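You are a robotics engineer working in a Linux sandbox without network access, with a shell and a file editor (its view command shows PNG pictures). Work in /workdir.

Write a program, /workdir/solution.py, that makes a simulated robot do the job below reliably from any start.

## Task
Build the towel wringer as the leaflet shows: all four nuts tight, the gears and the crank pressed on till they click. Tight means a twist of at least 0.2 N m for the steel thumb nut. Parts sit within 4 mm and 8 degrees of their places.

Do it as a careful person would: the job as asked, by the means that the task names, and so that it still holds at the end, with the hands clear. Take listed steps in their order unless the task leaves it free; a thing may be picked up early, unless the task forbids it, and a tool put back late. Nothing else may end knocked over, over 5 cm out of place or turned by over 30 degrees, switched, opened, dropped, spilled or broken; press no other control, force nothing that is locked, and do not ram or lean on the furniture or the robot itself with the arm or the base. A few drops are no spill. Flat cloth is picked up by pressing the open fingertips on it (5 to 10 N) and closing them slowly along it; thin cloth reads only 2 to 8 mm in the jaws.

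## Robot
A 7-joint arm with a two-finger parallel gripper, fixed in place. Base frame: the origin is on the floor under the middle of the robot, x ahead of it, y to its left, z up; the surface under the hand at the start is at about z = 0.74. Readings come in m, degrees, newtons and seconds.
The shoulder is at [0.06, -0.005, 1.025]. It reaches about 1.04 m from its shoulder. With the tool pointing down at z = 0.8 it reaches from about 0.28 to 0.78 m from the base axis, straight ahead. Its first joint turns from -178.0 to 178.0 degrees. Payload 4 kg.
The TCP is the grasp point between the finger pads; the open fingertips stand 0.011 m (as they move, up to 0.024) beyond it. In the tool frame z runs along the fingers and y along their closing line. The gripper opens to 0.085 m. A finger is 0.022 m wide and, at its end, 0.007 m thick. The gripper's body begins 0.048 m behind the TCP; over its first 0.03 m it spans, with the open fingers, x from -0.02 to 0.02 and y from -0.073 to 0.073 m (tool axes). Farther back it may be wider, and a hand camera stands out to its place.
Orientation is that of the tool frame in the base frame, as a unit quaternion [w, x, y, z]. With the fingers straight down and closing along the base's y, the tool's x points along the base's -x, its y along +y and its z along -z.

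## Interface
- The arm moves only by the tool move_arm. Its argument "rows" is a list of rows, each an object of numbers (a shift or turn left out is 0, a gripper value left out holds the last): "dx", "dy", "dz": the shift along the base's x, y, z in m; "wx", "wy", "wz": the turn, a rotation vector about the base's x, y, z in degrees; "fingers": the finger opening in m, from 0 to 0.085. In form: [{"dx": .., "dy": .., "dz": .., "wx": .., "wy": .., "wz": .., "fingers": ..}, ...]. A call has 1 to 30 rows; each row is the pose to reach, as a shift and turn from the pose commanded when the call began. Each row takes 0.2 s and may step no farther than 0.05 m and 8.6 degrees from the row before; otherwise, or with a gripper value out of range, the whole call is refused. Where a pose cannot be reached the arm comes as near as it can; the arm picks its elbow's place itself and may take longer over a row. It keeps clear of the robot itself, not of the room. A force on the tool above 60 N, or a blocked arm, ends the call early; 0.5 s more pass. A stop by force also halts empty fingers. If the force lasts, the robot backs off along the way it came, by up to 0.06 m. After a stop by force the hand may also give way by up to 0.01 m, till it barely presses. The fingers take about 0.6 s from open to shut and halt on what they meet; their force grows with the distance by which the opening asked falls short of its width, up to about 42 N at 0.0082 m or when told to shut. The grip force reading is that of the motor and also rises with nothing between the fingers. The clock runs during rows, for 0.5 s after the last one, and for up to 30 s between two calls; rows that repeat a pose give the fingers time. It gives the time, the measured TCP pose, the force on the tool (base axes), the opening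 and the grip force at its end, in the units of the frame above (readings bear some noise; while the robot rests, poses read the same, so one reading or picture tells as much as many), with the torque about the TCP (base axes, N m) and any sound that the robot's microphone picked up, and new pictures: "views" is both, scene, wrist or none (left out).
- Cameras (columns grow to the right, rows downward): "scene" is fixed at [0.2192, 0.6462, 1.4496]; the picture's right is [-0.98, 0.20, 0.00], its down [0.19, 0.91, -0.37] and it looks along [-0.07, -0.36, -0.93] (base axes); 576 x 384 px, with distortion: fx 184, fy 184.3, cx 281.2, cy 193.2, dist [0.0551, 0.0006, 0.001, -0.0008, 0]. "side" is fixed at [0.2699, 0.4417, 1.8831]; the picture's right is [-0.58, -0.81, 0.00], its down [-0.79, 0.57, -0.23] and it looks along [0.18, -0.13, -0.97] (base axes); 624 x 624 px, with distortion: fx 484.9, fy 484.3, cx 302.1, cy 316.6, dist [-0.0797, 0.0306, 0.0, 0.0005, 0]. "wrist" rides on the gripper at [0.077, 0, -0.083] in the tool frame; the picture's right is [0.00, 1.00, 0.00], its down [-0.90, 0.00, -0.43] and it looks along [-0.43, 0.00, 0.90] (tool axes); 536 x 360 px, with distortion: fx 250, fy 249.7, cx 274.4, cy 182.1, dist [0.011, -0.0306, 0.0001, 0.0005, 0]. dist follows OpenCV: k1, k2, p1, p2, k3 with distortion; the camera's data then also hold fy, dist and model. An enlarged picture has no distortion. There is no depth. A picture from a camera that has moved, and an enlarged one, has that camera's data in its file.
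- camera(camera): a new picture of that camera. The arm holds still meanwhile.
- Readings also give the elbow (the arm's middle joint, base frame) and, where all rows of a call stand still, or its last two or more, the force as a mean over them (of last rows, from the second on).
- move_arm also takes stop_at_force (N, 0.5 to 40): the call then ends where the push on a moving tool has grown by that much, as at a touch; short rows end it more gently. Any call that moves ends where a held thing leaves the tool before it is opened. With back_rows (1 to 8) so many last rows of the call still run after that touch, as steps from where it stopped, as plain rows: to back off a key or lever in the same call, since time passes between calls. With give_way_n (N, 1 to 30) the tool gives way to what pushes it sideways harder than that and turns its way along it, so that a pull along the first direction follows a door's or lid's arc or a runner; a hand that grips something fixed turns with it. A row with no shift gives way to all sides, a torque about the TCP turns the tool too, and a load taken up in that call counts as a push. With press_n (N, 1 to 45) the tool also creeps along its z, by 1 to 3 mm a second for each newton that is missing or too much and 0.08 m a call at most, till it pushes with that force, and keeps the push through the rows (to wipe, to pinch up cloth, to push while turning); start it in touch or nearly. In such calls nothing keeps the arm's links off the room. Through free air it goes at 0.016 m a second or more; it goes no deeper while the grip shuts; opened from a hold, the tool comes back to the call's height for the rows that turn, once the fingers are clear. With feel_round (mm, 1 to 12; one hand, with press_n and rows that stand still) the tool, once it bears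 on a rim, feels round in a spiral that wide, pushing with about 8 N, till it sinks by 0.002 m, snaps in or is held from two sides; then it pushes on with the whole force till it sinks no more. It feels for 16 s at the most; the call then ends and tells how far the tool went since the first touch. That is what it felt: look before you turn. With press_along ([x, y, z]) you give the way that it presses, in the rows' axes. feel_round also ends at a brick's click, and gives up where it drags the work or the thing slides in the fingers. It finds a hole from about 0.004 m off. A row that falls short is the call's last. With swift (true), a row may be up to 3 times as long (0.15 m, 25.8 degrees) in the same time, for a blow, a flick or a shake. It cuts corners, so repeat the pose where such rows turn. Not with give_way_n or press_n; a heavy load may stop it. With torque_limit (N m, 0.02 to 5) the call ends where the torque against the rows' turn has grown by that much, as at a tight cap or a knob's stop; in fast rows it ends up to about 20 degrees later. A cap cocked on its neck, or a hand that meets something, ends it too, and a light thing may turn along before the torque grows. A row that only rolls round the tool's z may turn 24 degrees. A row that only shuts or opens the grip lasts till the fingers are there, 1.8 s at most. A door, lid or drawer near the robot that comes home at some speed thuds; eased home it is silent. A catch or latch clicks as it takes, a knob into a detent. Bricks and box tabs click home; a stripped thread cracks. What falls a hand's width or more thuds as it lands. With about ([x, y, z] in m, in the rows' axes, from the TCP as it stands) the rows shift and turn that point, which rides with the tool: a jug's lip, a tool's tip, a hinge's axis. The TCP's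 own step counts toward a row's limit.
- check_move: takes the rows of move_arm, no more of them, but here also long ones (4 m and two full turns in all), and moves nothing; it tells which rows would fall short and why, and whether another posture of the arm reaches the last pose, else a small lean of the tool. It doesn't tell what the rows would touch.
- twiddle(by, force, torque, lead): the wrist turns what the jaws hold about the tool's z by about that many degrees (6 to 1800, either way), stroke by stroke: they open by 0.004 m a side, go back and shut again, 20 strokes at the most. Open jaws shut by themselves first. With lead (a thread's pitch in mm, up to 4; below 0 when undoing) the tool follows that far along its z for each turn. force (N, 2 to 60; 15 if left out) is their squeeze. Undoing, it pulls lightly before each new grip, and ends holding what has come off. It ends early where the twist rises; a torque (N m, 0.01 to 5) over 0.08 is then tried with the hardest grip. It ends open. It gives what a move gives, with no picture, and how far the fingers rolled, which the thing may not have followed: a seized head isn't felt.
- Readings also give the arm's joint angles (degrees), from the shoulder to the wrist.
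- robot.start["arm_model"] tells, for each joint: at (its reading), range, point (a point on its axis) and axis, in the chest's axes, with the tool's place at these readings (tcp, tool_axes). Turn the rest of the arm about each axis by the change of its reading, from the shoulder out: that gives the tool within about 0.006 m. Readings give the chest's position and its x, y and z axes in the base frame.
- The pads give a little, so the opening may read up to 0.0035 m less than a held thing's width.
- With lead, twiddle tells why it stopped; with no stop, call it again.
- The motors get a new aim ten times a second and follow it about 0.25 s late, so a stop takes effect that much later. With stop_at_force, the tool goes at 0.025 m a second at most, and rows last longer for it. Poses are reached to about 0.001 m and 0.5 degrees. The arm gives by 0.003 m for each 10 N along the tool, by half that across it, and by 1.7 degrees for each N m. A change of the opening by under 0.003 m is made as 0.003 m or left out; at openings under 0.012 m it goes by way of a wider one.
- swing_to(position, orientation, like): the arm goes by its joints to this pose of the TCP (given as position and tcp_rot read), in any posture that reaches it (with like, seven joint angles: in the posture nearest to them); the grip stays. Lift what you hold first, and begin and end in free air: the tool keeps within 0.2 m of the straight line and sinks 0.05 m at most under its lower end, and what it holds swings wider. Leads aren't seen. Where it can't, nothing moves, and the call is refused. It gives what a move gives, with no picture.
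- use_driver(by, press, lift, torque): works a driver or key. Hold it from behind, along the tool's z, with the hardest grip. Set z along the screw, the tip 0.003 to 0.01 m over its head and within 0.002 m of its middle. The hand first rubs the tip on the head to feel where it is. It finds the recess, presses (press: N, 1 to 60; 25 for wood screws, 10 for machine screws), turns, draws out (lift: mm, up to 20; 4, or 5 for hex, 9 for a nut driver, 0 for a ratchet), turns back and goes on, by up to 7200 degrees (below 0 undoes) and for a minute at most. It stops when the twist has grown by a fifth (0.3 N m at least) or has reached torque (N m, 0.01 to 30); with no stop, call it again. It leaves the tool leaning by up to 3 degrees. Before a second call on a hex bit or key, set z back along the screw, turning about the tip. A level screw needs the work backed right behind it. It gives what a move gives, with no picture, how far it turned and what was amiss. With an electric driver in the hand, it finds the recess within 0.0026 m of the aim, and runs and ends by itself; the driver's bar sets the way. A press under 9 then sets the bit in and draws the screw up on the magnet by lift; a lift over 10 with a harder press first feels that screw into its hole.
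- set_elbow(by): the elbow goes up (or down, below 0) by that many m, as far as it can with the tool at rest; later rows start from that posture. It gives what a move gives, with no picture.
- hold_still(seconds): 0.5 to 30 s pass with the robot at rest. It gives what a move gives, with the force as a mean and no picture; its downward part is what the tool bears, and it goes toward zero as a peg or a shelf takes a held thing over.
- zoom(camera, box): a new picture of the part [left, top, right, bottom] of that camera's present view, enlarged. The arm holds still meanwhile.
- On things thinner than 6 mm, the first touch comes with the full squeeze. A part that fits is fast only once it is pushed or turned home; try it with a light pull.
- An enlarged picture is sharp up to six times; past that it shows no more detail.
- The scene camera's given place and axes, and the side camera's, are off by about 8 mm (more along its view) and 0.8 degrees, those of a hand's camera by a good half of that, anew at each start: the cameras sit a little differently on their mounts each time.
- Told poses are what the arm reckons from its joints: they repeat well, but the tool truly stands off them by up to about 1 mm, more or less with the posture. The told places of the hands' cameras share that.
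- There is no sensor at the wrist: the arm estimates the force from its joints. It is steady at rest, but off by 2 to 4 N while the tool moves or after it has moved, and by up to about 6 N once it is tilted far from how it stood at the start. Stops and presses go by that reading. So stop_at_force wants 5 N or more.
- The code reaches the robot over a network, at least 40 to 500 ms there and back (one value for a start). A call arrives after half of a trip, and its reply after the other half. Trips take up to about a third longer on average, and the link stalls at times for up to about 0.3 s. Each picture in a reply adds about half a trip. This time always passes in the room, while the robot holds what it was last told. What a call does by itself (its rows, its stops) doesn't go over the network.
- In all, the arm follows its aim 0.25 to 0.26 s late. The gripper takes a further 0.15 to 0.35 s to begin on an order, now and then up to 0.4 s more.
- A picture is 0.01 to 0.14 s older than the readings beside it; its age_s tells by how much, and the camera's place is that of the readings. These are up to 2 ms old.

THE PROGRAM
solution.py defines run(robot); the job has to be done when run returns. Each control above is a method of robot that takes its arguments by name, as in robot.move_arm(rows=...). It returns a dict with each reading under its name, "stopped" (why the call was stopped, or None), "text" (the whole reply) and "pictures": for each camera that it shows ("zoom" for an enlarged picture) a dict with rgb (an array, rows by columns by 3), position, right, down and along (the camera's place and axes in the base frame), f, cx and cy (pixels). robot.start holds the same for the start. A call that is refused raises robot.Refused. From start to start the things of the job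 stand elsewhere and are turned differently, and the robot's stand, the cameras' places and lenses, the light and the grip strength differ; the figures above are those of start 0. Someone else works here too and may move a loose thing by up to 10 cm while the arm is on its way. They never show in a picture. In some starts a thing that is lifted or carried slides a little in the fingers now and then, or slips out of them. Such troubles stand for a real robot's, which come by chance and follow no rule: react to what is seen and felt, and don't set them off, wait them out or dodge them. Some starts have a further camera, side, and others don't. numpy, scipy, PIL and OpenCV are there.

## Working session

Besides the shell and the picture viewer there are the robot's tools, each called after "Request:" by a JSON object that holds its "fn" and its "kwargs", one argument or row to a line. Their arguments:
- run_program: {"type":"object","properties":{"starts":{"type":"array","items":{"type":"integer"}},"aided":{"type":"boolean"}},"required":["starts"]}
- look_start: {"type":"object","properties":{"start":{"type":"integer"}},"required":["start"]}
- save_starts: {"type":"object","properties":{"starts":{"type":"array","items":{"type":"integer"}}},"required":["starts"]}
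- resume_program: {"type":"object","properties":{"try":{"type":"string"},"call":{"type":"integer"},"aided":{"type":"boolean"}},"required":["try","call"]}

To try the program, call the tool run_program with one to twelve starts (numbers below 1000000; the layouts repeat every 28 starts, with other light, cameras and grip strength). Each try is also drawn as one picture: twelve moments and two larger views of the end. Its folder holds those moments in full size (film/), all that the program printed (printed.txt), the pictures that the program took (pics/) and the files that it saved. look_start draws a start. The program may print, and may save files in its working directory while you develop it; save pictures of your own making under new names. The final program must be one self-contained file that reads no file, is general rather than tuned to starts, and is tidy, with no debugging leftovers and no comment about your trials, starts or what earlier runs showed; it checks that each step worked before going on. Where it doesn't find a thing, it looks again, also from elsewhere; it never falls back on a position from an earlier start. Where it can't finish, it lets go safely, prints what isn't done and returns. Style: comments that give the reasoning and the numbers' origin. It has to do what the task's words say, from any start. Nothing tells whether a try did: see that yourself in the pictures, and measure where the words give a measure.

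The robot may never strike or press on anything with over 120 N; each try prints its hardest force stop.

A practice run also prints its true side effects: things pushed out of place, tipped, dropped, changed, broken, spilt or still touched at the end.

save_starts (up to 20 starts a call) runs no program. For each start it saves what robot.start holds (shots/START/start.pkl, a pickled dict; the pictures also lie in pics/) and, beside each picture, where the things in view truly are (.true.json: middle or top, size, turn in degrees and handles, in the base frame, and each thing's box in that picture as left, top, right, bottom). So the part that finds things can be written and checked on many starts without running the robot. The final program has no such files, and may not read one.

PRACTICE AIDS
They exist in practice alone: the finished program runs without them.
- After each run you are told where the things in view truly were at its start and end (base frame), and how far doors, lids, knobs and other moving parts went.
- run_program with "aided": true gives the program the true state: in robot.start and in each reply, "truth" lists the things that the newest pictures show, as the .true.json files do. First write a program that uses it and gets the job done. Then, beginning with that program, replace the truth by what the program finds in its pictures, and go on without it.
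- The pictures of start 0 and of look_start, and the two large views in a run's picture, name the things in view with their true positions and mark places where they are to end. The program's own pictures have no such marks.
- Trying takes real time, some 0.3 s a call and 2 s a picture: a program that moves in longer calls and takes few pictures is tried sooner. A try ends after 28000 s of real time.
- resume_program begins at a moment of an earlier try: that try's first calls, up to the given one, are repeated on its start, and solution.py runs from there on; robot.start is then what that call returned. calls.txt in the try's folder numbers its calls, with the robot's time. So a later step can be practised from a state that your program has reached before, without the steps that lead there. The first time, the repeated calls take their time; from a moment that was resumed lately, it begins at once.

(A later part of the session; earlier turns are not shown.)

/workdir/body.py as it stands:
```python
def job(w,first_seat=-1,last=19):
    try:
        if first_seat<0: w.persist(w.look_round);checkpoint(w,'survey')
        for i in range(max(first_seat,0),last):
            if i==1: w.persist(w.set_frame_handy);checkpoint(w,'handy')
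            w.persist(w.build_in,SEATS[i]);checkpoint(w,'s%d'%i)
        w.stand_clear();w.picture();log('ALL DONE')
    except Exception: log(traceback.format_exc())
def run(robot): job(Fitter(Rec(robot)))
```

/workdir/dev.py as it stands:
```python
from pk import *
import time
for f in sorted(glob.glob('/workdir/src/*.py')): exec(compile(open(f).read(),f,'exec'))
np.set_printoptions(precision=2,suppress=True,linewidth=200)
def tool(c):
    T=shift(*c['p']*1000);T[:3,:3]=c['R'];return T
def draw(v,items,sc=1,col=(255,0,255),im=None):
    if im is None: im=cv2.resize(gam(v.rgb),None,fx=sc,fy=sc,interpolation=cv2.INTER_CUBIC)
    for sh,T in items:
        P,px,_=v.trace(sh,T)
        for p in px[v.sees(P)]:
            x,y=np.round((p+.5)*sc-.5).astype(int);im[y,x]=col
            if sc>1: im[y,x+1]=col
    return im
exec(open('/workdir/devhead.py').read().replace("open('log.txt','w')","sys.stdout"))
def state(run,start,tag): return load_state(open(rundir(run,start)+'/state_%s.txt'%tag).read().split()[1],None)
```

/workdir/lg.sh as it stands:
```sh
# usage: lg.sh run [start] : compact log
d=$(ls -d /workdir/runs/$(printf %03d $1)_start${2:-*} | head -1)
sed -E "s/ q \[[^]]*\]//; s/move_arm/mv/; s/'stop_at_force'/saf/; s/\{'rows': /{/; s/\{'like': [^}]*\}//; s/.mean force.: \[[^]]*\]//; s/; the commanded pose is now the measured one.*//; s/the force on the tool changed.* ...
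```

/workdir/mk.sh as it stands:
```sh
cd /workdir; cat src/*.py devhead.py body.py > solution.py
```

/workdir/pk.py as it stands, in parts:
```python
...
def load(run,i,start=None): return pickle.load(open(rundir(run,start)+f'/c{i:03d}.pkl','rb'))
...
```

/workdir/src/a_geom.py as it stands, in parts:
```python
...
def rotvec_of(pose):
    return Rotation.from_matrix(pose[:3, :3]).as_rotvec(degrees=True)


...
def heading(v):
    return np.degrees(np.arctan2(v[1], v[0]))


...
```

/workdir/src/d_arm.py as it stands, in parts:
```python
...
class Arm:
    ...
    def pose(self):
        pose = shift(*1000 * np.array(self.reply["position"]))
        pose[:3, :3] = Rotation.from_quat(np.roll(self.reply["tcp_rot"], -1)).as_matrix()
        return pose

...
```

Request:
{"fn": "resume_program", "kwargs": {
  "try": "024_start26",
  "call": 741,
  "aided": true
}}

```text
start 26: the program ran to its end; ended at 2205 s after 67 calls; force stops 0; side effects: wr crank is still touched; picture: runs/025_start26/film.png
truly, at the start (base frame, m): wringer frame middle [0.503, 0.093, 0.841], turned -92.0 degrees; drip pan middle [0.352, 0.093, 0.751], turned -87.0 degrees; bearing block middle [0.546, -0.446, 0.753], turned -106.0 degrees; pressure saddle middle [0.331, -0.244, 0.752], turned -72.0 degrees; coil spring middle [0.485, -0.069, 0.753], turned 155.0 degrees; bearing block middle [0.412, -0.097, 0.753], turned 33.0 degrees; pressure saddle middle [0.475, -0.403, 0.752], turned -67.0 degrees; coil spring middle [0.307, -0.387, 0.753], turned -80.0 degrees; lower roller middle [0.35, 0.385, 0.768], turned 161.0 degrees; upper roller middle [0.429, 0.367, 0.768], turned 160.0 degrees; feed board middle [0.537, 0.37, 0.762], turned -90.0 degrees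; feed board middle [0.613, 0.37, 0.762], turned -90.0 degrees; bridge middle [0.645, -0.269, 0.762], turned -94.0 degrees; steel thumb nut middle [0.555, -0.139, 0.747], turned 75.0 degrees; steel thumb nut middle [0.459, -0.187, 0.747], turned 35.0 degrees; steel thumb nut middle [0.315, -0.045, 0.747], turned 164.0 degrees
truly, at the end (base frame, m): wringer frame middle [0.503, 0.092, 0.841], turned -92.0 degrees; drip pan middle [0.503, 0.093, 0.763], turned 88.0 degrees; pressure saddle middle [0.499, -0.008, 0.89], turned -92.0 degrees; coil spring middle [0.499, -0.008, 0.905], turned -169.0 degrees; bearing block middle [0.499, -0.008, 0.818], turned 88.0 degrees; lower roller middle [0.504, 0.106, 0.823], turned -2.0 degrees; upper roller middle [0.502, 0.097, 0.866], turned -2.0 degrees; feed board middle [0.437, 0.096, 0.839], turned -92.0 degrees; feed board middle [0.568, 0.091, 0.839], turned 87.0 degrees; bridge middle [0.503, 0.093, 0.924], turned 88.0 degrees; steel thumb nut middle [0.535, 0.191, 0.935], turned 169.0 degrees; steel thumb nut middle [0.471, -0.006, 0.935], turned 135.0 degrees; steel thumb nut middle [0.527, -0.009, 0.935], turned -86.0 degrees; steel thumb nut middle [0.479, 0.194, 0.935], turned -135.0 degrees; gear middle [0.508, 0.21, 0.823], turned 178.0 degrees; gear middle [0.507, 0.211, 0.866], turned -2.0 degrees
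```

```bash
cd /workdir; W=170 sh lg.sh 25 | tail -150
```

```text
take gear 7.6 [ 287.92 -172.44 745.3 ] [ 0. -12.01 25.81] [ 0. 0.5 -0.87] 14 0
 #742 mv {1} t 2017.6 [506.4 269.1 835.7] F [0.0, -2.6, -0.5] w 58.4 0.0 {}
 #743 mv {12} t 2021.0 [ 452.7 197. 1020.5] F [-1.6, -1.8, -1.4] w 58.4 0.2 
 #744 swing_to t 2026.2 [ 318.1 -198.4 1020.3] F [-0.3, 1.0, -1.0] w 58.4 0.1 
 #745 mv {15, saf: 15} t 2035.5 [ 318.3 -197.1 813.1] F [3.2, 0.5, 2.2] w 58.4 0.1 
 #746 zoom pic 0
close_up gear [ 288.3 -172.85 740.3 ] [ 0.38 -0.41 -0. ] [-0. -0. 0.03] 0.55 0.58
 #747 mv {3, saf: 15} t 2038.0 [ 310.1 -191.5 796.7] F [3.0, -0.8, 1.4] w 58.4 0.1 
 #748 mv {10, saf: 7} t 2041.0 [ 297.6 -180.2 765.7] F [-0.5, -1.0, 1.9] w 58.4 0.1 
feel [-13.42 11.22 -30.32] left -0.4
 #749 zoom pic 1
close_up gear [ 287.77 -172.53 740.3 ] [-0.53 0.33 0. ] [-0. 0. 0.] 0.53 0.19
 #750 mv {1} t 2043.7 [ 297.8 -180.3 766. ] F [-0.4, -1.1, 1.8] w 41.6 31.7 {}
gripped gear 41.6 [-0.68 0.55 0.24]
 #751 mv {5, saf: 20} t 2045.7 [ 297.8 -180.2 773.9] F [-0.2, -0.7, -3.0] w 41.6 31.7 
feel [0. 0. 8.] left 0.3
 #752 mv {3, saf: 15} t 2048.0 [ 297.5 -180. 804.4] F [0.9, -1.0, -1.6] w 41.6 31.2 
 #753 zoom pic 2
hold [-0.2 0.2 -0.1] [-0. 0.3 0. ] 0.46 [-0. 0.3 -0.1] [-0.2 2.6 0. ] 0.60 SLID
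 #754 mv {12} t 2052.2 [ 298. -180.3 1020.4] F [-0.4, -1.2, -0.3] w 41.6 32.1 
 #755 swing_to t 2059.0 [ 889.5 72. 1137.9] F [0.4, -1.2, -0.5] w 41.6 32.3 
 #756 swing_to REFUSED it found no way there; nothing moved
 #757 mv {30} t 2066.5 [ 682.2 172.4 1046.6] F [0.2, -1.1, -0.7] w 41.6 31.3 
 #758 mv {13} t 2070.2 [ 475.6 232.7 1020.8] F [0.2, -1.2, -1.0] w 41.6 31.3 
 #759 mv {11, saf: 15} t 2077.2 [505.6 272. 880. ] F [-2.3, -1.0, -0.6] w 41.6 31.3 
 #760 mv {3, saf: 15} t 2079.0 [504.6 254.4 880.1] F [-2.0, 1.0, -1.2] w 41.6 31.6 
 #761 zoom pic 3
hold [ 0.1 0. -0.2] [0. 0. 0.] 0.51 [ 0. 0. -0.6] [-0. -0. 0.2] 0.51 
frame [ 0.12 -0.01] [0.19] 0.51 196
 #762 mv {2, saf: 15} t 2081.2 [504.3 247.9 879.8] F [-2.4, 0.5, -0.6] w 41.6 31.5 
 #763 zoom pic 4
hold [ 0. -0. -0.1] [0. 0. 0.] 0.51 [0.6 0. 1.2] [-0. -0.4 0.3] 0.51 
frame [-0.23 0.32] [0.13] 0.52 190
 #764 mv {2, saf: 15} t 2083.4 [504. 246.7 879.6] F [-2.3, 0.0, -1.1] w 41.6 32.0 
 #765 mv {11, saf: 7} t 2086.7 [503.9 239.8 880.2] F [-1.8, 1.3, -1.2] w 41.6 31.4 stopped in row 11: touch
 #766 mv {5, saf: 7} t 2088.6 [503.6 239.6 879.9] F [-1.7, 6.4, -1.4] w 41.6 31.4 
feel [-0.39 -9.94 -0. ] left 3.6
slid to 9.1 of -1.5
 #767 mv {3, 'press_n': 8, 'feel_round': 3, 'press_along': [-0.04, -1.0, -0.0]} t 2092.3 [502.8 233.2 879. ] F [-2.2, 1.7, -0.8] w 41.2 31.0 stopped in row 3: it sank and
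FELT to 2.7
 #768 mv {6, saf: 7} t 2094.6 [502.7 232.9 879. ] F [-2.1, 1.5, -0.7] w 41.2 31.2 stopped in row 6: touch
feel [-0.16 -4.17 -0. ] left 3.9
slid to 2.5 of -1.5
 #769 mv {3, 'press_n': 8, 'feel_round': 3, 'press_along': [-0.04, -1.0, -0.0]} t 2102.9 [504.3 230.1 878.7] F [-2.5, -0.1, -1.6] w 41.2 30.9 stopped in row 3: it sank an
FELT to -0.1
 #770 mv {3, saf: 7} t 2104.5 [504. 230. 878.7] F [-2.4, 1.5, -1.9] w 41.2 30.9 
feel [-0.06 -1.42 -0. ] left 1.3
slid to -0.2 of -1.5
 #771 mv {10, 'press_n': 10, 'press_along': [-0.04, -1.0, -0.0]} t 2107.3 [502.6 229.4 879. ] F [-1.0, 9.6, -2.7] w 41.2 30.8 {}
 #772 mv {1} t 2109.7 [502.5 229.5 878.9] F [-2.0, -0.8, -0.8] w 51.9 0.1 {}
 #773 mv {4, saf: 15} t 2112.6 [505.6 267.1 879.1] F [-2.5, -1.9, -2.0] w 51.9 0.0 
 #774 zoom pic 5
close_up gear [506.62 204.94 866.25] [-0.31 -0.63 -0.56] [-0.88 0.03 -0.6 ] 0.32 0.37
== checkpoint s17 call 774 real 129
stopover [ 388.25 -264.45 740.3 ]
take crank 8.7 [ 416.28 -270.41 752.15] [61. 19.53 35.23] [ 0. -0.97 -0.26] 14 0
 #775 mv {1} t 2115.5 [505.6 267.1 879.3] F [-2.4, -2.0, -1.8] w 32.1 0.1 {}
 #776 mv {7} t 2118.0 [505.5 267.7 990.7] F [0.5, -2.2, -2.1] w 32.1 0.1 
 #777 swing_to t 2123.0 [ 843.5 -37.5 1212. ] F [-0.6, -1.3, 0.1] w 32.1 0.1 
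 #778 swing_to t 2128.0 [ 372. -247. 990.2] F [-0.5, 0.0, -2.0] w 32.1 0.1 
 #779 mv {13, saf: 15} t 2135.8 [ 376. -272.2 822.5] F [-1.6, -3.9, 0.3] w 32.1 0.0 
 #780 zoom pic 6
close_up crank [ 456.58 -275.82 751.75] [-0.16 -0.35 -2.25] [1.52 1.79 0.05] 0.59 0.80
 #781 mv {3, saf: 15} t 2138.5 [ 380. -277.7 802.9] F [-0.6, -1.7, 0.5] w 32.1 0.0 
 #782 mv {10, saf: 7} t 2141.4 [ 386.8 -284.2 769.7] F [0.0, -2.0, 1.2] w 32.1 0.0 
feel [ 5.88 -6.12 -33.95] left -0.0
 #783 zoom pic 7
close_up crank [ 456.92 -275.94 751.64] [ 0.34 -0.12 -0.11] [ 0.59 -0.14 0.06] 0.59 0.09
 #784 mv {1} t 2143.6 [ 387. -284.3 770.1] F [0.1, -2.2, 1.1] w 18.8 31.7 {}
gripped crank 18.8 [ 0.34 -0.37 0.5 ]
 #785 mv {5, saf: 20} t 2145.6 [ 387.2 -284.5 777.7] F [-0.8, -1.2, -1.2] w 18.8 31.5 
feel [0. 0. 8.] left -0.1
 #786 mv {3, saf: 15} t 2147.8 [ 386.7 -284.7 807.8] F [0.1, -0.4, -1.5] w 18.8 31.9 
 #787 zoom pic 8
hold [0.6 0.1 0.2] [-0.1 0. 0.2] 0.68 [0. 0.2 0.9] [-0.6 0.1 -0.1] 0.69 
 #788 mv {9} t 2151.3 [ 402.9 -264.9 960.7] F [-0.6, -1.0, -1.1] w 18.8 31.9 
 #789 swing_to t 2154.6 [ 353.3 -213.9 898.9] F [1.3, -1.1, 0.9] w 18.8 31.9 
 #790 swing_to t 2157.7 [ 360.3 -357.5 959.9] F [-0.1, 0.1, -0.9] w 18.8 31.9 
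 #791 mv {16, saf: 15} t 2167.4 [ 359. -206.6 805.2] F [0.8, -1.7, -0.4] w 18.8 31.8 
 #792 mv {3, saf: 15} t 2169.4 [ 358.8 -207.1 784.2] F [1.0, -0.8, 2.2] w 18.8 31.9 
 #793 mv {8, saf: 7} t 2171.9 [ 359.1 -207. 775. ] F [1.1, -1.7, 4.4] w 18.8 30.7 
feel [ -0. -0. -10.5] left 1.0
 #794 mv {1} t 2173.4 [ 359.2 -207. 773.9] F [1.3, -1.4, 2.2] w 27.2 0.1 {}
 #795 mv {5, saf: 15} t 2176.5 [ 311.1 -215.2 787.2] F [1.7, -0.9, -1.7] w 27.2 0.1 
 #796 zoom pic 9
close_up crank [ 388.62 -264.53 740.04] [ 0.36 -0.08 -0.26] [-0.34 0.42 -0.09] 0.70 0.88
take crank 3.8 [ 384.22 -235.02 767.9 ] [-18.45 0. 26.45] [ 0.71 0. -0.71] 14 0
 #797 mv {1} t 2178.7 [ 311.3 -215. 787.3] F [1.1, -1.0, -1.4] w 36.4 0.1 {}
 #798 mv {4} t 2180.5 [ 311.6 -214.7 840.2] F [0.8, -0.8, -1.3] w 36.4 0.1 
 #799 swing_to t 2190.0 [ 397.5 -321. 840.2] F [1.7, -1.0, -1.0] w 36.4 0.0 
 #800 mv {4, saf: 15} t 2192.5 [ 398.2 -320.6 805.4] F [1.3, -0.1, 1.9] w 36.4 0.1 
 #801 zoom pic 10
close_up crank [ 388.68 -262.3 740.25] [0.06 2.23 0.21] [ 1. -0.37 0.14] 0.72 0.62
 #802 mv {3, saf: 15} t 2195.1 [ 395.5 -305.3 790.7] F [0.5, -1.3, 3.0] w 36.4 0.0 
 #803 mv {10, saf: 7} t 2198.0 [ 391.7 -280.8 766.9] F [2.1, -1.7, 2.7] w 36.4 0.0 
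feel [ -3.92 24.72 -24.46] left 0.4
 #804 zoom pic 11
close_up crank [ 388.65 -262.88 740.35] [-0.03 -0.58 0.1 ] [ 0.02 -0. -0.03] 0.72 0.57
 #805 mv {1} t 2200.2 [ 392. -280.8 765.9] F [2.1, -1.8, 2.7] w 22.0 32.0 {}
gripped crank 22.0 [-0.09 0.61 -0.86]
 #806 mv {5, saf: 20} t 2202.1 [ 391.4 -280.7 774.4] F [1.4, -1.0, 0.0] w 22.0 31.9 
feel [0. 0. 8.] left 0.0
 #807 mv {3, saf: 15} t 2204.5 [ 391.6 -280.4 804.5] F [0.7, -0.6, -0.4] w 22.0 31.8 
 #808 zoom pic 12
hold [0.1 0.2 0.1] [ 0.1 0.2 -0.4] 0.71 [-0. 0.1 0.1] [-0.1 0.2 -0.6] 0.71 
TROUBLE there is no free way
TROUBLE there is no way to put it down
TROUBLE there is no way to put it down
TROUBLE there is no way to put it down
TROUBLE there is no way to put it down
TROUBLE there is no way to put it down
Traceback (most recent call last):
 File "solution.py", line 1912, in job
 w.persist(w.build_in,SEATS[i]);checkpoint(w,'s%d'%i)
 ~~~~~~~~~^^^^^^^^^^^^^^^^^^^^^
 File "solution.py", line 1846, in persist
 self.recover()
 ~~~~~~~~~~~~^^
 File "solution.py", line 1836, in recover
 self.put_down()
 ~~~~~~~~~~~~~^^
 File "solution.py", line 1541, in put_down
 raise Trouble("there is no way to put it down")
<run_path>.Trouble: there is no way to put it down
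```

```bash
cd /workdir && cat ls_truth.py; ls shots | tr '\n' ' '; ls shots/3/pics; python - <<'E'
import pickle,json,glob
s=pickle.load(open('/workdir/shots/3/start.pkl','rb'))
print([j['range'] for j in s['arm_model']['joints']] if 'joints' in s['arm_model'] else s['arm_model'])
for n in range(28):
    seen={}
    for m in (n,n+28,n+56,n+84):
      for f in glob.glob(f'/workdir/shots/{m}/pics/*.true.json'):
        d=json.load(open(f));d=d if isinstance(d,list) else d.get('things',d)
        seen.setdefault(m,set()).update((t['name'],tuple(t.get('middle',t.get('top')))) for t in d)
    print(n,{m:len(v) for m,v in seen.items()},end='; ')
print(d[:3])
E
```

```text
import json,glob,pickle,sys
for s in range(40):
    d=pickle.load(open(f'shots/{s}/start.pkl','rb'))
    T={}
    for f in glob.glob(f'shots/{s}/pics/*.true.json'):
        for t in json.load(open(f))['things']:
            T[(t['name'],tuple(t.get('centre',t.get('top',[]))))]=t
    print('==',s,d['position'],d['chest position'],list(d['pictures']),[ (k,v['rgb'].shape,v['f'],v['position']) for k,v in d['pictures'].items()])
    if s<4 or s==28:
        for k in sorted(T): print('  ',{a:b for a,b in T[k].items() if a!='box'})
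0 1 10 11 12 13 14 15 16 17 18 19 2 20 21 22 23 24 25 26 27 28 29 3 30 31 32 33 34 35 36 37 38 39 4 5 6 7 8 9 000_scene.json
000_scene.png
000_scene.true.json
000_side.json
000_side.png
000_side.true.json
000_wrist.json
000_wrist.png
000_wrist.true.json
{'at': [122.48, -42.87, 77.64, 85.1, 42.83, 101.95, 141.82], 'range': [[-175.0, 175.0], [-126.0, 126.0], [-175.0, 175.0], [2.0, 145.0], [-175.0, 175.0], [-117.0, 117.0], [-175.0, 175.0]], 'point': [[0.06, 0.0, -0.1284], [0.0645, 0.0029, 0.0], [0.1468, -0.1144, 0.1542], [0.22, -0.232, 0.3126], [0.3765, -0.1027, 0.3602], [0.4578, -0.0384, 0.3822], [0.4579, -0.0383, 0.2147]], 'axis': [[0.0, 0.0, 1.0], [-0.8436, -0.537, 0.0], [-0.3653, 0.5739, -0.733], [-0.5651, 0.489, 0.6645], [-0.7682, -0.6055, -0.2077], [-0.6189, 0.7855, -0.0007], [-0.001, 0.0001, 1.0]], 'slides': [False, False, False, False, False, False, False], 'tcp': [0.458, -0.0383, 0.0727], 'tool_axes': [[-1.0, -0.001, -0.001], [-0.001, 1.0, -0.0001], [0.001, -0.0001, -1.0]]}Traceback (most recent call last):
  File "<stdin>", line 9, in <module>
  File "<stdin>", line 9, in <genexpr>
TypeError: 'NoneType' object is not iterable
```

```bash
cd /workdir && cat > lay.py <<'E'
import json,glob
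def truth(n):
    T={}
    for f in glob.glob(f'/workdir/shots/{n}/pics/*.true.json'):
        for t in json.load(open(f))['things']: T[(t['name'],tuple(t.get('centre',t.get('top',[]))))]=t
    return list(T.values())
E
python - <<'E'
from lay import *
print([len(truth(n)) for n in range(40)])
for t in sorted(truth(26),key=lambda t:t['name']):print({a:b for a,b in t.items() if a!='box'})
from dev import *
w=state(12,26,'survey')
for t in w.scene.things: print(t.kind.name,t.centre,rotvec_of(t.pose),heading(t.pose[:,0]).round(),heading(t.pose[:,2]).round())
print([ (n,t['size']) for n in range(28) for t in truth(n) if 'crank' in t['name']])
E
```

```text
[16, 16, 16, 16, 16, 16, 16, 16, 16, 16, 16, 16, 16, 16, 16, 16, 16, 16, 16, 16, 16, 16, 16, 16, 16, 16, 16, 16, 16, 16, 16, 16, 16, 16, 16, 16, 16, 16, 16, 16]
{'name': 'bearing block', 'centre': [0.546, -0.446, 0.753], 'size': [0.023, 0.034, 0.026], 'yaw': -106.0, 'tilt': 0, 'foot_top_z': [0.74, 0.766]}
{'name': 'bearing block', 'centre': [0.412, -0.097, 0.753], 'size': [0.023, 0.034, 0.026], 'yaw': 33.0, 'tilt': 0, 'foot_top_z': [0.74, 0.766]}
{'name': 'bridge', 'centre': [0.645, -0.269, 0.762], 'size': [0.228, 0.08, 0.008], 'yaw': -94.0, 'tilt': 0, 'foot_top_z': [0.758, 0.766]}
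{'name': 'coil spring', 'centre': [0.485, -0.069, 0.753], 'size': [0.018, 0.018, 0.026], 'yaw': 155.0, 'tilt': 0, 'foot_top_z': [0.74, 0.766]}
{'name': 'coil spring', 'centre': [0.307, -0.387, 0.753], 'size': [0.018, 0.018, 0.026], 'yaw': -80.0, 'tilt': 0, 'foot_top_z': [0.74, 0.766]}
{'name': 'drip pan', 'centre': [0.352, 0.093, 0.751], 'size': [0.16, 0.055, 0.022], 'yaw': -87.0, 'tilt': 0, 'foot_top_z': [0.74, 0.762]}
{'name': 'feed board', 'centre': [0.537, 0.37, 0.762], 'size': [0.226, 0.044, 0.008], 'yaw': -90.0, 'tilt': 0, 'foot_top_z': [0.758, 0.766]}
{'name': 'feed board', 'centre': [0.613, 0.37, 0.762], 'size': [0.226, 0.044, 0.008], 'yaw': -90.0, 'tilt': 0, 'foot_top_z': [0.758, 0.766]}
{'name': 'lower roller', 'centre': [0.35, 0.385, 0.768], 'size': [0.044, 0.044, 0.258], 'yaw': 161.0, 'tilt': 90, 'foot_top_z': [0.745, 0.79]}
{'name': 'pressure saddle', 'centre': [0.331, -0.244, 0.752], 'size': [0.023, 0.034, 0.024], 'yaw': -72.0, 'tilt': 0, 'foot_top_z': [0.74, 0.764]}
{'name': 'pressure saddle', 'centre': [0.475, -0.403, 0.752], 'size': [0.023, 0.034, 0.024], 'yaw': -67.0, 'tilt': 0, 'foot_top_z': [0.74, 0.764]}
{'name': 'steel thumb nut', 'centre': [0.555, -0.139, 0.747], 'size': [0.026, 0.026, 0.015], 'yaw': 75.0, 'tilt': 0, 'foot_top_z': [0.74, 0.755]}
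{'name': 'steel thumb nut', 'centre': [0.459, -0.187, 0.747], 'size': [0.026, 0.026, 0.015], 'yaw': 35.0, 'tilt': 0, 'foot_top_z': [0.74, 0.755]}
{'name': 'steel thumb nut', 'centre': [0.315, -0.045, 0.747], 'size': [0.026, 0.026, 0.015], 'yaw': 164.0, 'tilt': 0, 'foot_top_z': [0.74, 0.755]}
{'name': 'upper roller', 'centre': [0.429, 0.367, 0.768], 'size': [0.044, 0.044, 0.238], 'yaw': 160.0, 'tilt': 90, 'foot_top_z': [0.745, 0.79]}
{'name': 'wringer frame', 'centre': [0.503, 0.093, 0.841], 'size': [0.25, 0.17, 0.202], 'yaw': -92.0, 'tilt': 0, 'foot_top_z': [0.74, 0.942]}
frame [502.05  91.23 842.37] [ 0.01  0.   87.59] 88.0 -32.0
leaflet [744.74 150.36 875.23] [ 48.1  -44.36 -76.84] -85.0 -175.0
bridge [ 642.89 -269.76  762.84] [-0.   -0.04 86.1 ] 86.0 -144.0
upper roller [428.68 363.55 768.12] [ 83.97  58.47 -83.94] 70.0 -110.0
lower roller [350.48 382.9  768.48] [ 83.96  58.42 -83.99] -110.0 -110.0
feed board [612.63 368.4  762.48] [-0.07  0.09 89.9 ] 90.0 85.0
feed board [537.15 367.33 762.58] [ 0.04  0.02 89.93] 90.0 -16.0
crank [ 416.28 -270.41  752.15] [  37.79 -107.82 -107.07] -144.0 126.0
gear [ 287.92 -172.44  745.3 ] [-0.04  0.01  0.01] 0.0 73.0
gear [ 540.42 -200.66  744.98] [0.01 0.03 0.  ] 0.0 -23.0
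bearing block [ 543.77 -445.9   753.41] [-0.19  0.03 73.52] 74.0 118.0
bearing block [411.17 -96.75 754.58] [-0.16 -0.   32.62] 33.0 107.0
spring [483.81 -69.12 755.41] [0.04 0.12 0.02] 0.0 -17.0
spring [ 306.06 -385.77  754.03] [-0.1   0.17  0.03] 0.0 31.0
drip pan [350.52  92.16 750.26] [-0.02 -0.07 92.5 ] 92.0 -147.0
pressure saddle [ 473.43 -402.23  754.53] [  0.03  -0.05 112.61] 113.0 -87.0
pressure saddle [ 330.04 -242.9   754.02] [  0.03  -0.04 107.94] 108.0 -88.0
thumb nut [ 458.09 -186.84  749.93] [-0.02  0.    0.  ] 0.0 84.0
thumb nut [ 449.96 -350.16  749.62] [-0.   -0.06  0.01] 0.0 178.0
thumb nut [ 553.71 -138.94  749.55] [0.09 0.04 0.02] 0.0 -66.0
thumb nut [314.31 -44.91 750.09] [-0.1  -0.05  0.04] 0.0 115.0
[]
```

```bash
cd /workdir && sh mk.sh && echo "def run(robot): job(Fitter(Rec(robot)),-1,0)" >> solution.py
```

```text
(no output)
```

Request:
{"fn": "run_program", "kwargs": {
  "starts": [0,1,2,3,4,5],
  "aided": true
}}

```text
start 0: the program ran to its end; ended at 221 s after 85 calls; force stops 0; side effects: none; picture: runs/026_start0/film.png
truly, at the start (base frame, m): wringer frame middle [0.519, 0.271, 0.841], turned -86.0 degrees; drip pan middle [0.367, 0.27, 0.751], turned -93.0 degrees; bearing block middle [0.7, 0.202, 0.753], turned -109.0 degrees; pressure saddle middle [0.469, -0.231, 0.752], turned -8.0 degrees; coil spring middle [0.813, 0.032, 0.753], turned -100.0 degrees; bearing block middle [0.567, -0.268, 0.753], turned 157.0 degrees; pressure saddle middle [0.545, -0.018, 0.752], turned -16.0 degrees; coil spring middle [0.44, -0.183, 0.753], turned 49.0 degrees; lower roller middle [0.4, 0.602, 0.768], turned 167.0 degrees; upper roller middle [0.48, 0.591, 0.768], turned 166.0 degrees; feed board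 middle [0.581, 0.591, 0.762], turned -93.0 degrees; feed board middle [0.657, 0.587, 0.762], turned -93.0 degrees; bridge middle [0.665, -0.05, 0.762], turned -90.0 degrees; steel thumb nut middle [0.46, -0.055, 0.747], turned 31.0 degrees; steel thumb nut middle [0.724, 0.028, 0.747], turned 6.0 degrees; steel thumb nut middle [0.411, 0.021, 0.747], turned 117.0 degrees
truly, at the end (base frame, m): wringer frame middle [0.519, 0.271, 0.841], turned -86.0 degrees; drip pan middle [0.367, 0.27, 0.751], turned -93.0 degrees; bearing block middle [0.7, 0.202, 0.753], turned -109.0 degrees; pressure saddle middle [0.469, -0.231, 0.752], turned -8.0 degrees; coil spring middle [0.813, 0.032, 0.753], turned -100.0 degrees; bearing block middle [0.567, -0.268, 0.753], turned 157.0 degrees; pressure saddle middle [0.545, -0.018, 0.752], turned -16.0 degrees; coil spring middle [0.44, -0.183, 0.753], turned 49.0 degrees; lower roller middle [0.4, 0.602, 0.768], turned 167.0 degrees; upper roller middle [0.48, 0.591, 0.768], turned 166.0 degrees; feed board middle [0.581, 0.591, 0.762], turned -93.0 degrees; feed board middle [0.657, 0.587, 0.762], turned -93.0 degrees; bridge middle [0.665, -0.05, 0.762], turned -90.0 degrees; steel thumb nut middle [0.46, -0.055, 0.747], turned 31.0 degrees; steel thumb nut middle [0.724, 0.028, 0.747], turned 6.0 degrees; steel thumb nut middle [0.411, 0.021, 0.747], turned 117.0 degrees

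start 1: the program ran to its end; ended at 233 s after 120 calls; force stops 0; side effects: none; picture: runs/026_start1/film.png
truly, at the start (base frame, m): wringer frame middle [0.653, 0.197, 0.841], turned -100.0 degrees; drip pan middle [0.443, 0.13, 0.751], turned 92.0 degrees; bearing block middle [0.447, -0.086, 0.753], turned 38.0 degrees; pressure saddle middle [0.544, -0.209, 0.752], turned -74.0 degrees; coil spring middle [0.505, 0.118, 0.753], turned 175.0 degrees; bearing block middle [0.525, -0.164, 0.753], turned -99.0 degrees; pressure saddle middle [0.718, -0.266, 0.752], turned -69.0 degrees; coil spring middle [0.36, -0.095, 0.753], turned 146.0 degrees; lower roller middle [0.436, 0.471, 0.768], turned -177.0 degrees; upper roller middle [0.516, 0.483, 0.768], turned -178.0 degrees; feed board middle [0.656, 0.473, 0.762], turned -72.0 degrees; feed board middle [0.728, 0.497, 0.762], turned -72.0 degrees; bridge middle [0.675, -0.105, 0.762], turned -86.0 degrees; steel thumb nut middle [0.496, -0.019, 0.747], turned -152.0 degrees; steel thumb nut middle [0.558, -0.016, 0.747], turned -68.0 degrees; steel thumb nut middle [0.509, -0.086, 0.747], turned -120.0 degrees
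truly, at the end (base frame, m): wringer frame middle [0.653, 0.197, 0.841], turned -100.0 degrees; drip pan middle [0.443, 0.13, 0.751], turned 92.0 degrees; bearing block middle [0.447, -0.086, 0.753], turned 38.0 degrees; pressure saddle middle [0.544, -0.209, 0.752], turned -74.0 degrees; coil spring middle [0.505, 0.118, 0.753], turned 175.0 degrees; bearing block middle [0.525, -0.164, 0.753], turned -99.0 degrees; pressure saddle middle [0.718, -0.266, 0.752], turned -69.0 degrees; coil spring middle [0.36, -0.095, 0.753], turned 146.0 degrees; lower roller middle [0.436, 0.471, 0.768], turned -177.0 degrees; upper roller middle [0.516, 0.483, 0.768], turned -178.0 degrees; feed board middle [0.656, 0.473, 0.762], turned -72.0 degrees; feed board middle [0.728, 0.497, 0.762], turned -72.0 degrees; bridge middle [0.675, -0.105, 0.762], turned -86.0 degrees; steel thumb nut middle [0.496, -0.019, 0.747], turned -152.0 degrees; steel thumb nut middle [0.558, -0.016, 0.747], turned -68.0 degrees; steel thumb nut middle [0.509, -0.086, 0.747], turned -120.0 degrees

start 2: the program ran to its end; ended at 209 s after 89 calls; force stops 0; side effects: none; picture: runs/026_start2/film.png
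truly, at the start (base frame, m): wringer frame middle [0.301, 0.555, 0.841], turned -45.0 degrees; drip pan middle [0.199, 0.414, 0.751], turned 160.0 degrees; bearing block middle [0.718, 0.194, 0.753], turned -61.0 degrees; pressure saddle middle [0.559, 0.214, 0.752], turned -8.0 degrees; coil spring middle [0.5, 0.386, 0.753], turned -23.0 degrees; bearing block middle [0.399, 0.415, 0.753], turned -123.0 degrees; pressure saddle middle [0.78, 0.331, 0.752], turned 167.0 degrees; coil spring middle [0.307, 0.256, 0.753], turned -116.0 degrees; lower roller middle [-0.004, 0.651, 0.768], turned -146.0 degrees; upper roller middle [0.058, 0.702, 0.768], turned -147.0 degrees; feed board middle [0.138, 0.823, 0.762], turned -63.0 degrees; feed board middle [0.206, 0.857, 0.762], turned -63.0 degrees; bridge middle [0.6, 0.456, 0.762], turned -53.0 degrees; steel thumb nut middle [0.426, 0.63, 0.747], turned 48.0 degrees; steel thumb nut middle [0.469, 0.428, 0.747], turned -69.0 degrees; steel thumb nut middle [0.6, 0.274, 0.747], turned -35.0 degrees
truly, at the end (base frame, m): wringer frame middle [0.301, 0.555, 0.841], turned -45.0 degrees; drip pan middle [0.199, 0.414, 0.751], turned 160.0 degrees; bearing block middle [0.718, 0.194, 0.753], turned -61.0 degrees; pressure saddle middle [0.559, 0.214, 0.752], turned -8.0 degrees; coil spring middle [0.5, 0.386, 0.753], turned -23.0 degrees; bearing block middle [0.399, 0.415, 0.753], turned -123.0 degrees; pressure saddle middle [0.78, 0.331, 0.752], turned 167.0 degrees; coil spring middle [0.307, 0.256, 0.753], turned -116.0 degrees; lower roller middle [-0.004, 0.651, 0.768], turned -146.0 degrees; upper roller middle [0.058, 0.702, 0.768], turned -147.0 degrees; feed board middle [0.138, 0.823, 0.762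], turned -63.0 degrees; feed board middle [0.206, 0.857, 0.762], turned -63.0 degrees; bridge middle [0.6, 0.456, 0.762], turned -53.0 degrees; steel thumb nut middle [0.426, 0.63, 0.747], turned 48.0 degrees; steel thumb nut middle [0.469, 0.428, 0.747], turned -69.0 degrees; steel thumb nut middle [0.6, 0.274, 0.747], turned -35.0 degrees

start 3: the program ran to its end; ended at 208 s after 82 calls; force stops 0; side effects: none; picture: runs/026_start3/film.png
truly, at the start (base frame, m): wringer frame middle [0.662, -0.239, 0.841], turned 148.0 degrees; drip pan middle [0.444, -0.145, 0.751], turned 63.0 degrees; bearing block middle [0.657, -0.472, 0.753], turned 62.0 degrees; pressure saddle middle [0.478, -0.356, 0.752], turned 35.0 degrees; coil spring middle [0.268, -0.53, 0.753], turned 114.0 degrees; bearing block middle [0.417, -0.392, 0.753], turned 55.0 degrees; pressure saddle middle [0.356, -0.268, 0.752], turned -144.0 degrees; coil spring middle [0.614, -0.435, 0.753], turned 0.0 degrees; lower roller middle [0.698, 0.117, 0.768], turned 135.0 degrees; upper roller middle [0.761, 0.067, 0.768], turned 135.0 degrees; feed board middle [0.89, -0.04, 0.762], turned -111.0 degrees; feed board middle [0.961, -0.066, 0.762], turned -111.0 degrees; bridge middle [0.47, -0.535, 0.762], turned -116.0 degrees; steel thumb nut middle [0.305, -0.468, 0.747], turned 179.0 degrees; steel thumb nut middle [0.455, -0.264, 0.747], turned 103.0 degrees; steel thumb nut middle [0.318, -0.689, 0.747], turned 121.0 degrees
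truly, at the end (base frame, m): wringer frame middle [0.662, -0.239, 0.841], turned 148.0 degrees; drip pan middle [0.444, -0.145, 0.751], turned 63.0 degrees; bearing block middle [0.657, -0.472, 0.753], turned 62.0 degrees; pressure saddle middle [0.478, -0.356, 0.752], turned 35.0 degrees; coil spring middle [0.268, -0.53, 0.753], turned 114.0 degrees; bearing block middle [0.417, -0.392, 0.753], turned 55.0 degrees; pressure saddle middle [0.356, -0.268, 0.752], turned -144.0 degrees; coil spring middle [0.614, -0.435, 0.753], turned 0.0 degrees; lower roller middle [0.698, 0.117, 0.768], turned 135.0 degrees; upper roller middle [0.761, 0.067, 0.768], turned 135.0 degrees; feed board middle [0.89, -0.04, 0.762], turned -111.0 degrees; feed board middle [0.961, -0.066, 0.762], turned -111.0 degrees; bridge middle [0.47, -0.535, 0.762], turned -116.0 degrees; steel thumb nut middle [0.305, -0.468, 0.747], turned 179.0 degrees; steel thumb nut middle [0.455, -0.264, 0.747], turned 103.0 degrees; steel thumb nut middle [0.318, -0.689, 0.747], turned 121.0 degrees

start 4: the program ran to its end; ended at 215 s after 91 calls; force stops 0; side effects: none; picture: runs/026_start4/film.png
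truly, at the start (base frame, m): wringer frame middle [0.655, -0.26, 0.841], turned 28.0 degrees; drip pan middle [0.502, -0.145, 0.751], turned 58.0 degrees; bearing block middle [0.399, -0.387, 0.753], turned -122.0 degrees; pressure saddle middle [0.296, -0.331, 0.752], turned -129.0 degrees; coil spring middle [0.239, -0.497, 0.753], turned 84.0 degrees; bearing block middle [0.206, -0.435, 0.753], turned -148.0 degrees; pressure saddle middle [0.31, -0.661, 0.752], turned -14.0 degrees; coil spring middle [0.404, -0.309, 0.753], turned 96.0 degrees; lower roller middle [0.685, 0.089, 0.768], turned 136.0 degrees; upper roller middle [0.749, 0.04, 0.768], turned 136.0 degrees; feed board middle [0.884, -0.023, 0.762], turned -141.0 degrees; feed board middle [0.932, -0.082, 0.762], turned -141.0 degrees; bridge middle [0.437, -0.554, 0.762], turned -135.0 degrees; steel thumb nut middle [0.344, -0.368, 0.747], turned -139.0 degrees; steel thumb nut middle [0.524, -0.578, 0.747], turned -101.0 degrees; steel thumb nut middle [0.44, -0.26, 0.747], turned -172.0 degrees
truly, at the end (base frame, m): wringer frame middle [0.655, -0.26, 0.841], turned 28.0 degrees; drip pan middle [0.502, -0.145, 0.751], turned 58.0 degrees; bearing block middle [0.399, -0.387, 0.753], turned -122.0 degrees; pressure saddle middle [0.296, -0.331, 0.752], turned -129.0 degrees; coil spring middle [0.239, -0.497, 0.753], turned 84.0 degrees; bearing block middle [0.206, -0.435, 0.753], turned -148.0 degrees; pressure saddle middle [0.31, -0.661, 0.752], turned -14.0 degrees; coil spring middle [0.404, -0.309, 0.753], turned 96.0 degrees; lower roller middle [0.685, 0.089, 0.768], turned 136.0 degrees; upper roller middle [0.749, 0.04, 0.768], turned 136.0 degrees; feed board middle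 [0.884, -0.023, 0.762], turned -141.0 degrees; feed board middle [0.932, -0.082, 0.762], turned -141.0 degrees; bridge middle [0.437, -0.554, 0.762], turned -135.0 degrees; steel thumb nut middle [0.344, -0.368, 0.747], turned -139.0 degrees; steel thumb nut middle [0.524, -0.578, 0.747], turned -101.0 degrees; steel thumb nut middle [0.44, -0.26, 0.747], turned -172.0 degrees

start 5: the program ran to its end; ended at 854 s after 480 calls; force stops 0; side effects: none; picture: runs/026_start5/film.png
truly, at the start (base frame, m): wringer frame middle [0.397, 0.479, 0.841], turned -75.0 degrees; drip pan middle [0.247, 0.3, 0.751], turned -57.0 degrees; bearing block middle [0.546, 0.233, 0.753], turned -80.0 degrees; pressure saddle middle [0.396, 0.158, 0.752], turned -152.0 degrees; coil spring middle [0.746, 0.093, 0.753], turned -20.0 degrees; bearing block middle [0.749, 0.158, 0.753], turned 163.0 degrees; pressure saddle middle [0.469, 0.167, 0.752], turned -3.0 degrees; coil spring middle [0.572, 0.197, 0.753], turned -41.0 degrees; lower roller middle [0.034, 0.523, 0.768], turned -136.0 degrees; upper roller middle [0.085, 0.585, 0.768], turned -136.0 degrees; feed board middle [0.19, 0.719, 0.762], turned -57.0 degrees; feed board middle [0.254, 0.76, 0.762], turned -57.0 degrees; bridge middle [0.643, 0.313, 0.762], turned -42.0 degrees; steel thumb nut middle [0.439, 0.22, 0.747], turned -121.0 degrees; steel thumb nut middle [0.6, 0.407, 0.747], turned 174.0 degrees; steel thumb nut middle [0.486, 0.293, 0.747], turned -150.0 degrees
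truly, at the end (base frame, m): wringer frame middle [0.397, 0.479, 0.841], turned -75.0 degrees; drip pan middle [0.247, 0.3, 0.751], turned -57.0 degrees; bearing block middle [0.546, 0.233, 0.753], turned -80.0 degrees; pressure saddle middle [0.396, 0.158, 0.752], turned -152.0 degrees; coil spring middle [0.746, 0.093, 0.753], turned -20.0 degrees; bearing block middle [0.749, 0.158, 0.753], turned 163.0 degrees; pressure saddle middle [0.469, 0.167, 0.752], turned -3.0 degrees; coil spring middle [0.572, 0.197, 0.753], turned -41.0 degrees; lower roller middle [0.034, 0.523, 0.768], turned -136.0 degrees; upper roller middle [0.085, 0.585, 0.768], turned -136.0 degrees; feed board middle [0.19, 0.719, 0.762], turned -57.0 degrees; feed board middle [0.254, 0.76, 0.762], turned -57.0 degrees; bridge middle [0.643, 0.313, 0.762], turned -42.0 degrees; steel thumb nut middle [0.439, 0.22, 0.747], turned -121.0 degrees; steel thumb nut middle [0.6, 0.407, 0.747], turned 174.0 degrees; steel thumb nut middle [0.486, 0.293, 0.747], turned -150.0 degrees
```

```bash
cd /workdir; ls runs | tail -7; for d in runs/02[6-9]* runs/03*; do echo $d; grep -E "^(frame|mount|missing|==|TROUBLE|Trace|.*Error)" $d/log.txt | cut -c1-200; done
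```

```text
025_start26
026_start0
026_start1
026_start2
026_start3
026_start4
026_start5
runs/026_start0
frame 0.25540388
frame 0.4654996
frame 0.4654996
mount [-3.81  0.79 -4.38] [-0.09  0.27  0.11] [518.39 271.01 739.86] 94.08246772969218 0.5500186386099232 10
missing []
== checkpoint survey call 83 real 311
runs/026_start1
frame 0.41845828
frame 0.41845828
frame 0.41845828
mount [1.12 0.95 1.55] [ 0.17  0.29 -0.1 ] [652.5  197.27 739.96] 80.44947980908047 0.5838795852695308 10
missing []
== checkpoint survey call 118 real 338
runs/026_start2
frame 0
frame 0.3597963
frame 0.3597963
mount [ 0.12 -2.81 -6.45] [ 0.28 -0.14 -0.29] [301.68 554.44 740.26] 134.54056815817032 0.5838853589264509 10
missing []
== checkpoint survey call 87 real 328
runs/026_start3
frame 0.6693911
frame 0.6693911
frame 0.6693911
mount [-1.57 -3.13  3.79] [ 0.58  0.21 -0.59] [ 662.07 -236.8   740.41] 148.63041574746921 0.5580761981820909 10
missing []
== checkpoint survey call 80 real 314
runs/026_start4
frame 0.46769303
frame 0.46769303
frame 0.46769303
mount [ 1.64 -0.02 -8.44] [-0.14 -0.18 -0.09] [ 654.71 -259.45  740.1 ] 28.2415830647281 0.5451706397896118 10
missing []
== checkpoint survey call 89 real 318
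runs/026_start5
frame 0.060624342
frame 0.40888083
frame 0.48945153
mount [-0.16 -4.05 -1.05] [-0.34  0.03 -0.04] [397.13 479.32 740.7 ] 104.61404381119374 0.5426552939486021 10
TROUBLE a move through free air ended early (stopped in row 23: the arm was blocked (arm near the robot's body); the commanded pose is now the measured one)
TROUBLE a move through free air ended early (stopped in row 22: the arm was blocked (arm near the robot's body); the commanded pose is now the measured one)
TROUBLE a move through free air ended early (stopped in row 23: the arm was blocked (arm near the robot's body); the commanded pose is now the measured one)
TROUBLE a move through free air ended early (stopped in row 23: the arm was blocked (arm near the robot's body); the commanded pose is now the measured one)
TROUBLE a move through free air ended early (stopped in row 23: the arm was blocked (arm near the robot's body); the commanded pose is now the measured one)
TROUBLE a move through free air ended early (stopped in row 22: the arm was blocked (arm near the robot's body); the commanded pose is now the measured one)
Traceback (most recent call last):
runs/03*grep: runs/03*/log.txt: No such file or directory
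```

```bash
cd /workdir && grep -n -B14 -m1 TROUBLE runs/026_start5/log.txt | cut -c1-260; grep -c REFUSED runs/026*/log.txt; grep -E "candidate|close_up|ends" runs/026_start1/log.txt | cut -c1-140
```

```text
170-  #108 move_arm {'rows': 6} t 224.0 [ 216.3  348.2 1081. ] F [-1.8, 1.1, 2.0] w 85.1 0.0 q [67, -1, 2, 103, 0, 63, 0]  
171-  #109 camera pic 64
172-  #110 move_arm {'rows': 6} t 226.0 [ 334.8  264.3 1080.9] F [-0.8, 1.8, 2.3] w 85.1 0.1 q [55, -1, 12, 103, 0, 64, 0]  
173-  #111 camera pic 65
174-  #112 swing_to {'like': [21.88, -0.5, 0.0, 102.44, 0.0, 63.58, -0.0]} t 228.6 [ 413.9  141.8 1081.4] F [0.2, 1.4, 1.0] w 85.1 0.1 q [43, -1, 22, 103, 0, 64, 0]  
175-  #113 camera pic 66
176-  #114 swing_to {'like': [-0.12, -0.5, 0.0, 102.44, -0.0, 63.58, -0.0]} t 231.4 [ 441.7   -1.  1081.2] F [1.1, 2.2, 2.0] w 85.1 0.1 q [8, -1, 9, 102, 0, 64, 0]  
177-  #115 camera pic 67
178-  #116 swing_to {'like': [-30.12, -0.5, 0.0, 102.44, 0.0, 63.58, -0.0]} t 234.1 [ 389.3 -191.9 1081.5] F [1.0, 2.0, 0.8] w 85.1 0.1 q [-7, -1, 23, 103, 0, 64, 0]  
179-  #117 camera pic 68
180-candidate thumb nut 0.37 [-57.54 201.89 748.2 ]
181-  #118 swing_to {'like': [56.98, -0.89, 11.65, 102.71, 0.18, 63.63, 0.02]} t 241.3 [ 326.9  268.8 1081.3] F [0.4, 0.8, 0.6] w 85.1 0.1 q [29, 0, -16, 102, 0, 64, 1]  
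182-  #119 swing_to {'like': [120.85, -0.39, 0.0, 102.32, 0.07, 63.75, 0.05]} REFUSED it found no way there; nothing moved
183-  #120 move_arm {'rows': 27} t 250.2 [ -42.1  366.5 1081.5] F [-0.6, 0.1, 2.3] w 85.1 0.0 q [175, -5, 66, 104, 6, 64, -5] stopped in row 23: the arm was blocked (arm near the robot's body); the commanded pose is now the measured one {'stops so far': 1, 'st
184:TROUBLE a move through free air ended early (stopped in row 23: the arm was blocked (arm near the robot's body); the commanded pose is now the measured one)
runs/026_start0/log.txt:0
runs/026_start1/log.txt:0
runs/026_start2/log.txt:3
runs/026_start3/log.txt:0
runs/026_start4/log.txt:0
runs/026_start5/log.txt:19
candidate leaflet 0.43 [868.25  82.88 868.99]
candidate leaflet 0.35 [864.52  87.14 868.99]
candidate leaflet 0.29 [864.28  64.53 868.99]
candidate leaflet 0.23 [983.81  18.44 868.99]
candidate leaflet 0.23 [941.2   51.65 868.99]
candidate leaflet 0.23 [1034.4   184.06  868.99]
candidate leaflet 0.22 [981.72  54.44 868.99]
candidate leaflet 0.20 [945.03  66.81 868.99]
candidate bridge 0.66 [ 674.38 -104.75  761.96]
close_up bridge [ 674.4  -104.67  757.96] [ 0.03  0.08 -0.  ] [ 0.  0. -0.] 0.65 0.95
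candidate upper roller 0.59 [515.17 493.44 767.56]
close_up upper roller [515.25 487.59 767.56] [-0.09 -0.35 -0.  ] [ 0.    0.   -0.16] 0.54 1.00
ends [0.24 0.33]
candidate upper roller 0.59 [515.17 493.46 767.56]
close_up upper roller [515.24 487.6  767.56] [-0.1  -0.37 -0.  ] [ 0.    0.   -0.16] 0.54 1.00
ends [0.24 0.34]
candidate upper roller 0.37 [514.69 509.96 767.56]
close_up upper roller [514.72 505.81 767.56] [-0.13  1.35 -0.  ] [ 0.    0.   -0.04] 0.29 0.86
ends [0.   0.15]
candidate upper roller 0.19 [516.28 456.18 767.56]
close_up upper roller [516.46 452.16 767.56] [0.01 1.47 0.  ] [-0.   -0.    0.28] 0.24 0.62
candidate upper roller 0.19 [516.32 453.95 767.56]
close_up upper roller [516.75 448.37 767.56] [ 0.27 -0.09  0.  ] [0.   0.   0.66] 0.23 0.59
candidate lower roller 0.49 [434.72 500.74 767.56]
close_up lower roller [435.15 485.5  767.56] [-0.04 -0.24 -0.  ] [-0.   -0.   -0.16] 0.58 0.89
ends [0.   0.58]
candidate feed board 0.70 [655.81 472.69 761.96]
close_up feed board [655.7  472.35 757.96] [-0.11 -0.34 -0.  ] [-0.    0.   -0.12] 0.82 1.00
candidate feed board 0.66 [727.61 496.49 761.96]
close_up feed board [727.75 496.25 757.96] [ 0.14 -0.24 -0.  ] [-0.    0.   -0.01] 0.83 1.00
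candidate crank 0.50 [ 542.88 -358.16  750.96]
close_up crank [ 503.33 -367.38  751.28] [ 0.23 -0.08  0.32] [-2.75  0.74 -0.36] 0.60 0.92
candidate gear 0.70 [ 391.7  -188.61  744.96]
close_up gear [ 391.71 -188.57  739.96] [ 0.01  0.04 -0.  ] [-0.  0.  0.] 0.51 0.97
candidate gear 0.52 [365.36 -11.03 744.96]
close_up gear [364.72 -10.67 739.96] [-0.64  0.37 -0.  ] [-0. -0.  0.] 0.56 0.32
candidate gear 0.52 [365.36 -11.04 744.96]
close_up gear [364.72 -10.62 739.96] [-0.64  0.42 -0.  ] [-0. -0.  0.] 0.56 0.31
candidate gear 0.21 [ 293.16 -197.81  744.96]
close_up gear [ 296.16 -195.2   739.96] [ 3.    2.61 -0.  ] [-0.  0. -0.] 0.20 0.87
candidate bearing block 0.60 [ 524.11 -164.55  752.96]
close_up bearing block [ 524.19 -164.26  739.96] [ 0.08  0.3  -0.  ] [-0.    0.   -0.87] 0.73 1.00
candidate bearing block 0.59 [445.87 -85.91 752.96]
close_up bearing block [446.16 -85.45 739.96] [ 0.3   0.46 -0.  ] [-0.   -0.   -1.02] 0.62 0.83
candidate spring 0.47 [504.68 117.33 752.96]
close_up spring [504.73 117.46 739.96] [ 0.05  0.13 -0.  ] [-0. -0.  0.] 0.72 0.53
candidate spring 0.42 [360.23 -94.66 752.96]
close_up spring [359.81 -95.24 739.96] [-0.42 -0.58 -0.  ] [0. 0. 0.] 0.69 0.75
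candidate drip pan 0.51 [443.05 129.63 750.46]
close_up drip pan [442.34 129.25 739.96] [-0.72 -0.38  0.  ] [-0.   -0.   -0.74] 0.45 0.99
candidate pressure saddle 0.46 [ 717.04 -266.68  751.96]
close_up pressure saddle [ 716.99 -266.3   739.96] [-0.05  0.38  0.  ] [-0.    0.   -1.06] 0.67 0.95
candidate pressure saddle 0.44 [ 543.56 -209.35  751.96]
close_up pressure saddle [ 543.54 -209.04  739.96] [-0.02  0.31  0.  ] [ 0.   -0.   -0.28] 0.68 0.98
candidate thumb nut 0.63 [494.82 -19.51 747.46]
close_up thumb nut [495.07 -19.59 739.96] [ 0.25 -0.08 -0.  ] [0. 0. 0.] 0.77 1.00
candidate thumb nut 0.60 [508.11 -86.43 747.46]
close_up thumb nut [508.21 -86.64 739.96] [ 0.1  -0.21 -0.  ] [-0. -0.  0.] 0.73 1.00
candidate thumb nut 0.59 [557.48 -15.63 747.46]
close_up thumb nut [557.47 -15.89 739.96] [-0.01 -0.26 -0.  ] [-0.  0.  0.] 0.72 1.00
candidate thumb nut 0.53 [ 524.01 -265.9   747.46]
close_up thumb nut [ 524.63 -266.23  739.96] [ 0.62 -0.33 -0.  ] [-0. -0.  0.] 0.64 0.98
candidate gear 0.56 [365.29 -10.8  744.96]
close_up gear [364.7  -11.44 739.96] [-0.59 -0.63 -0.  ] [0. 0. 0.] 0.50 0.95
```

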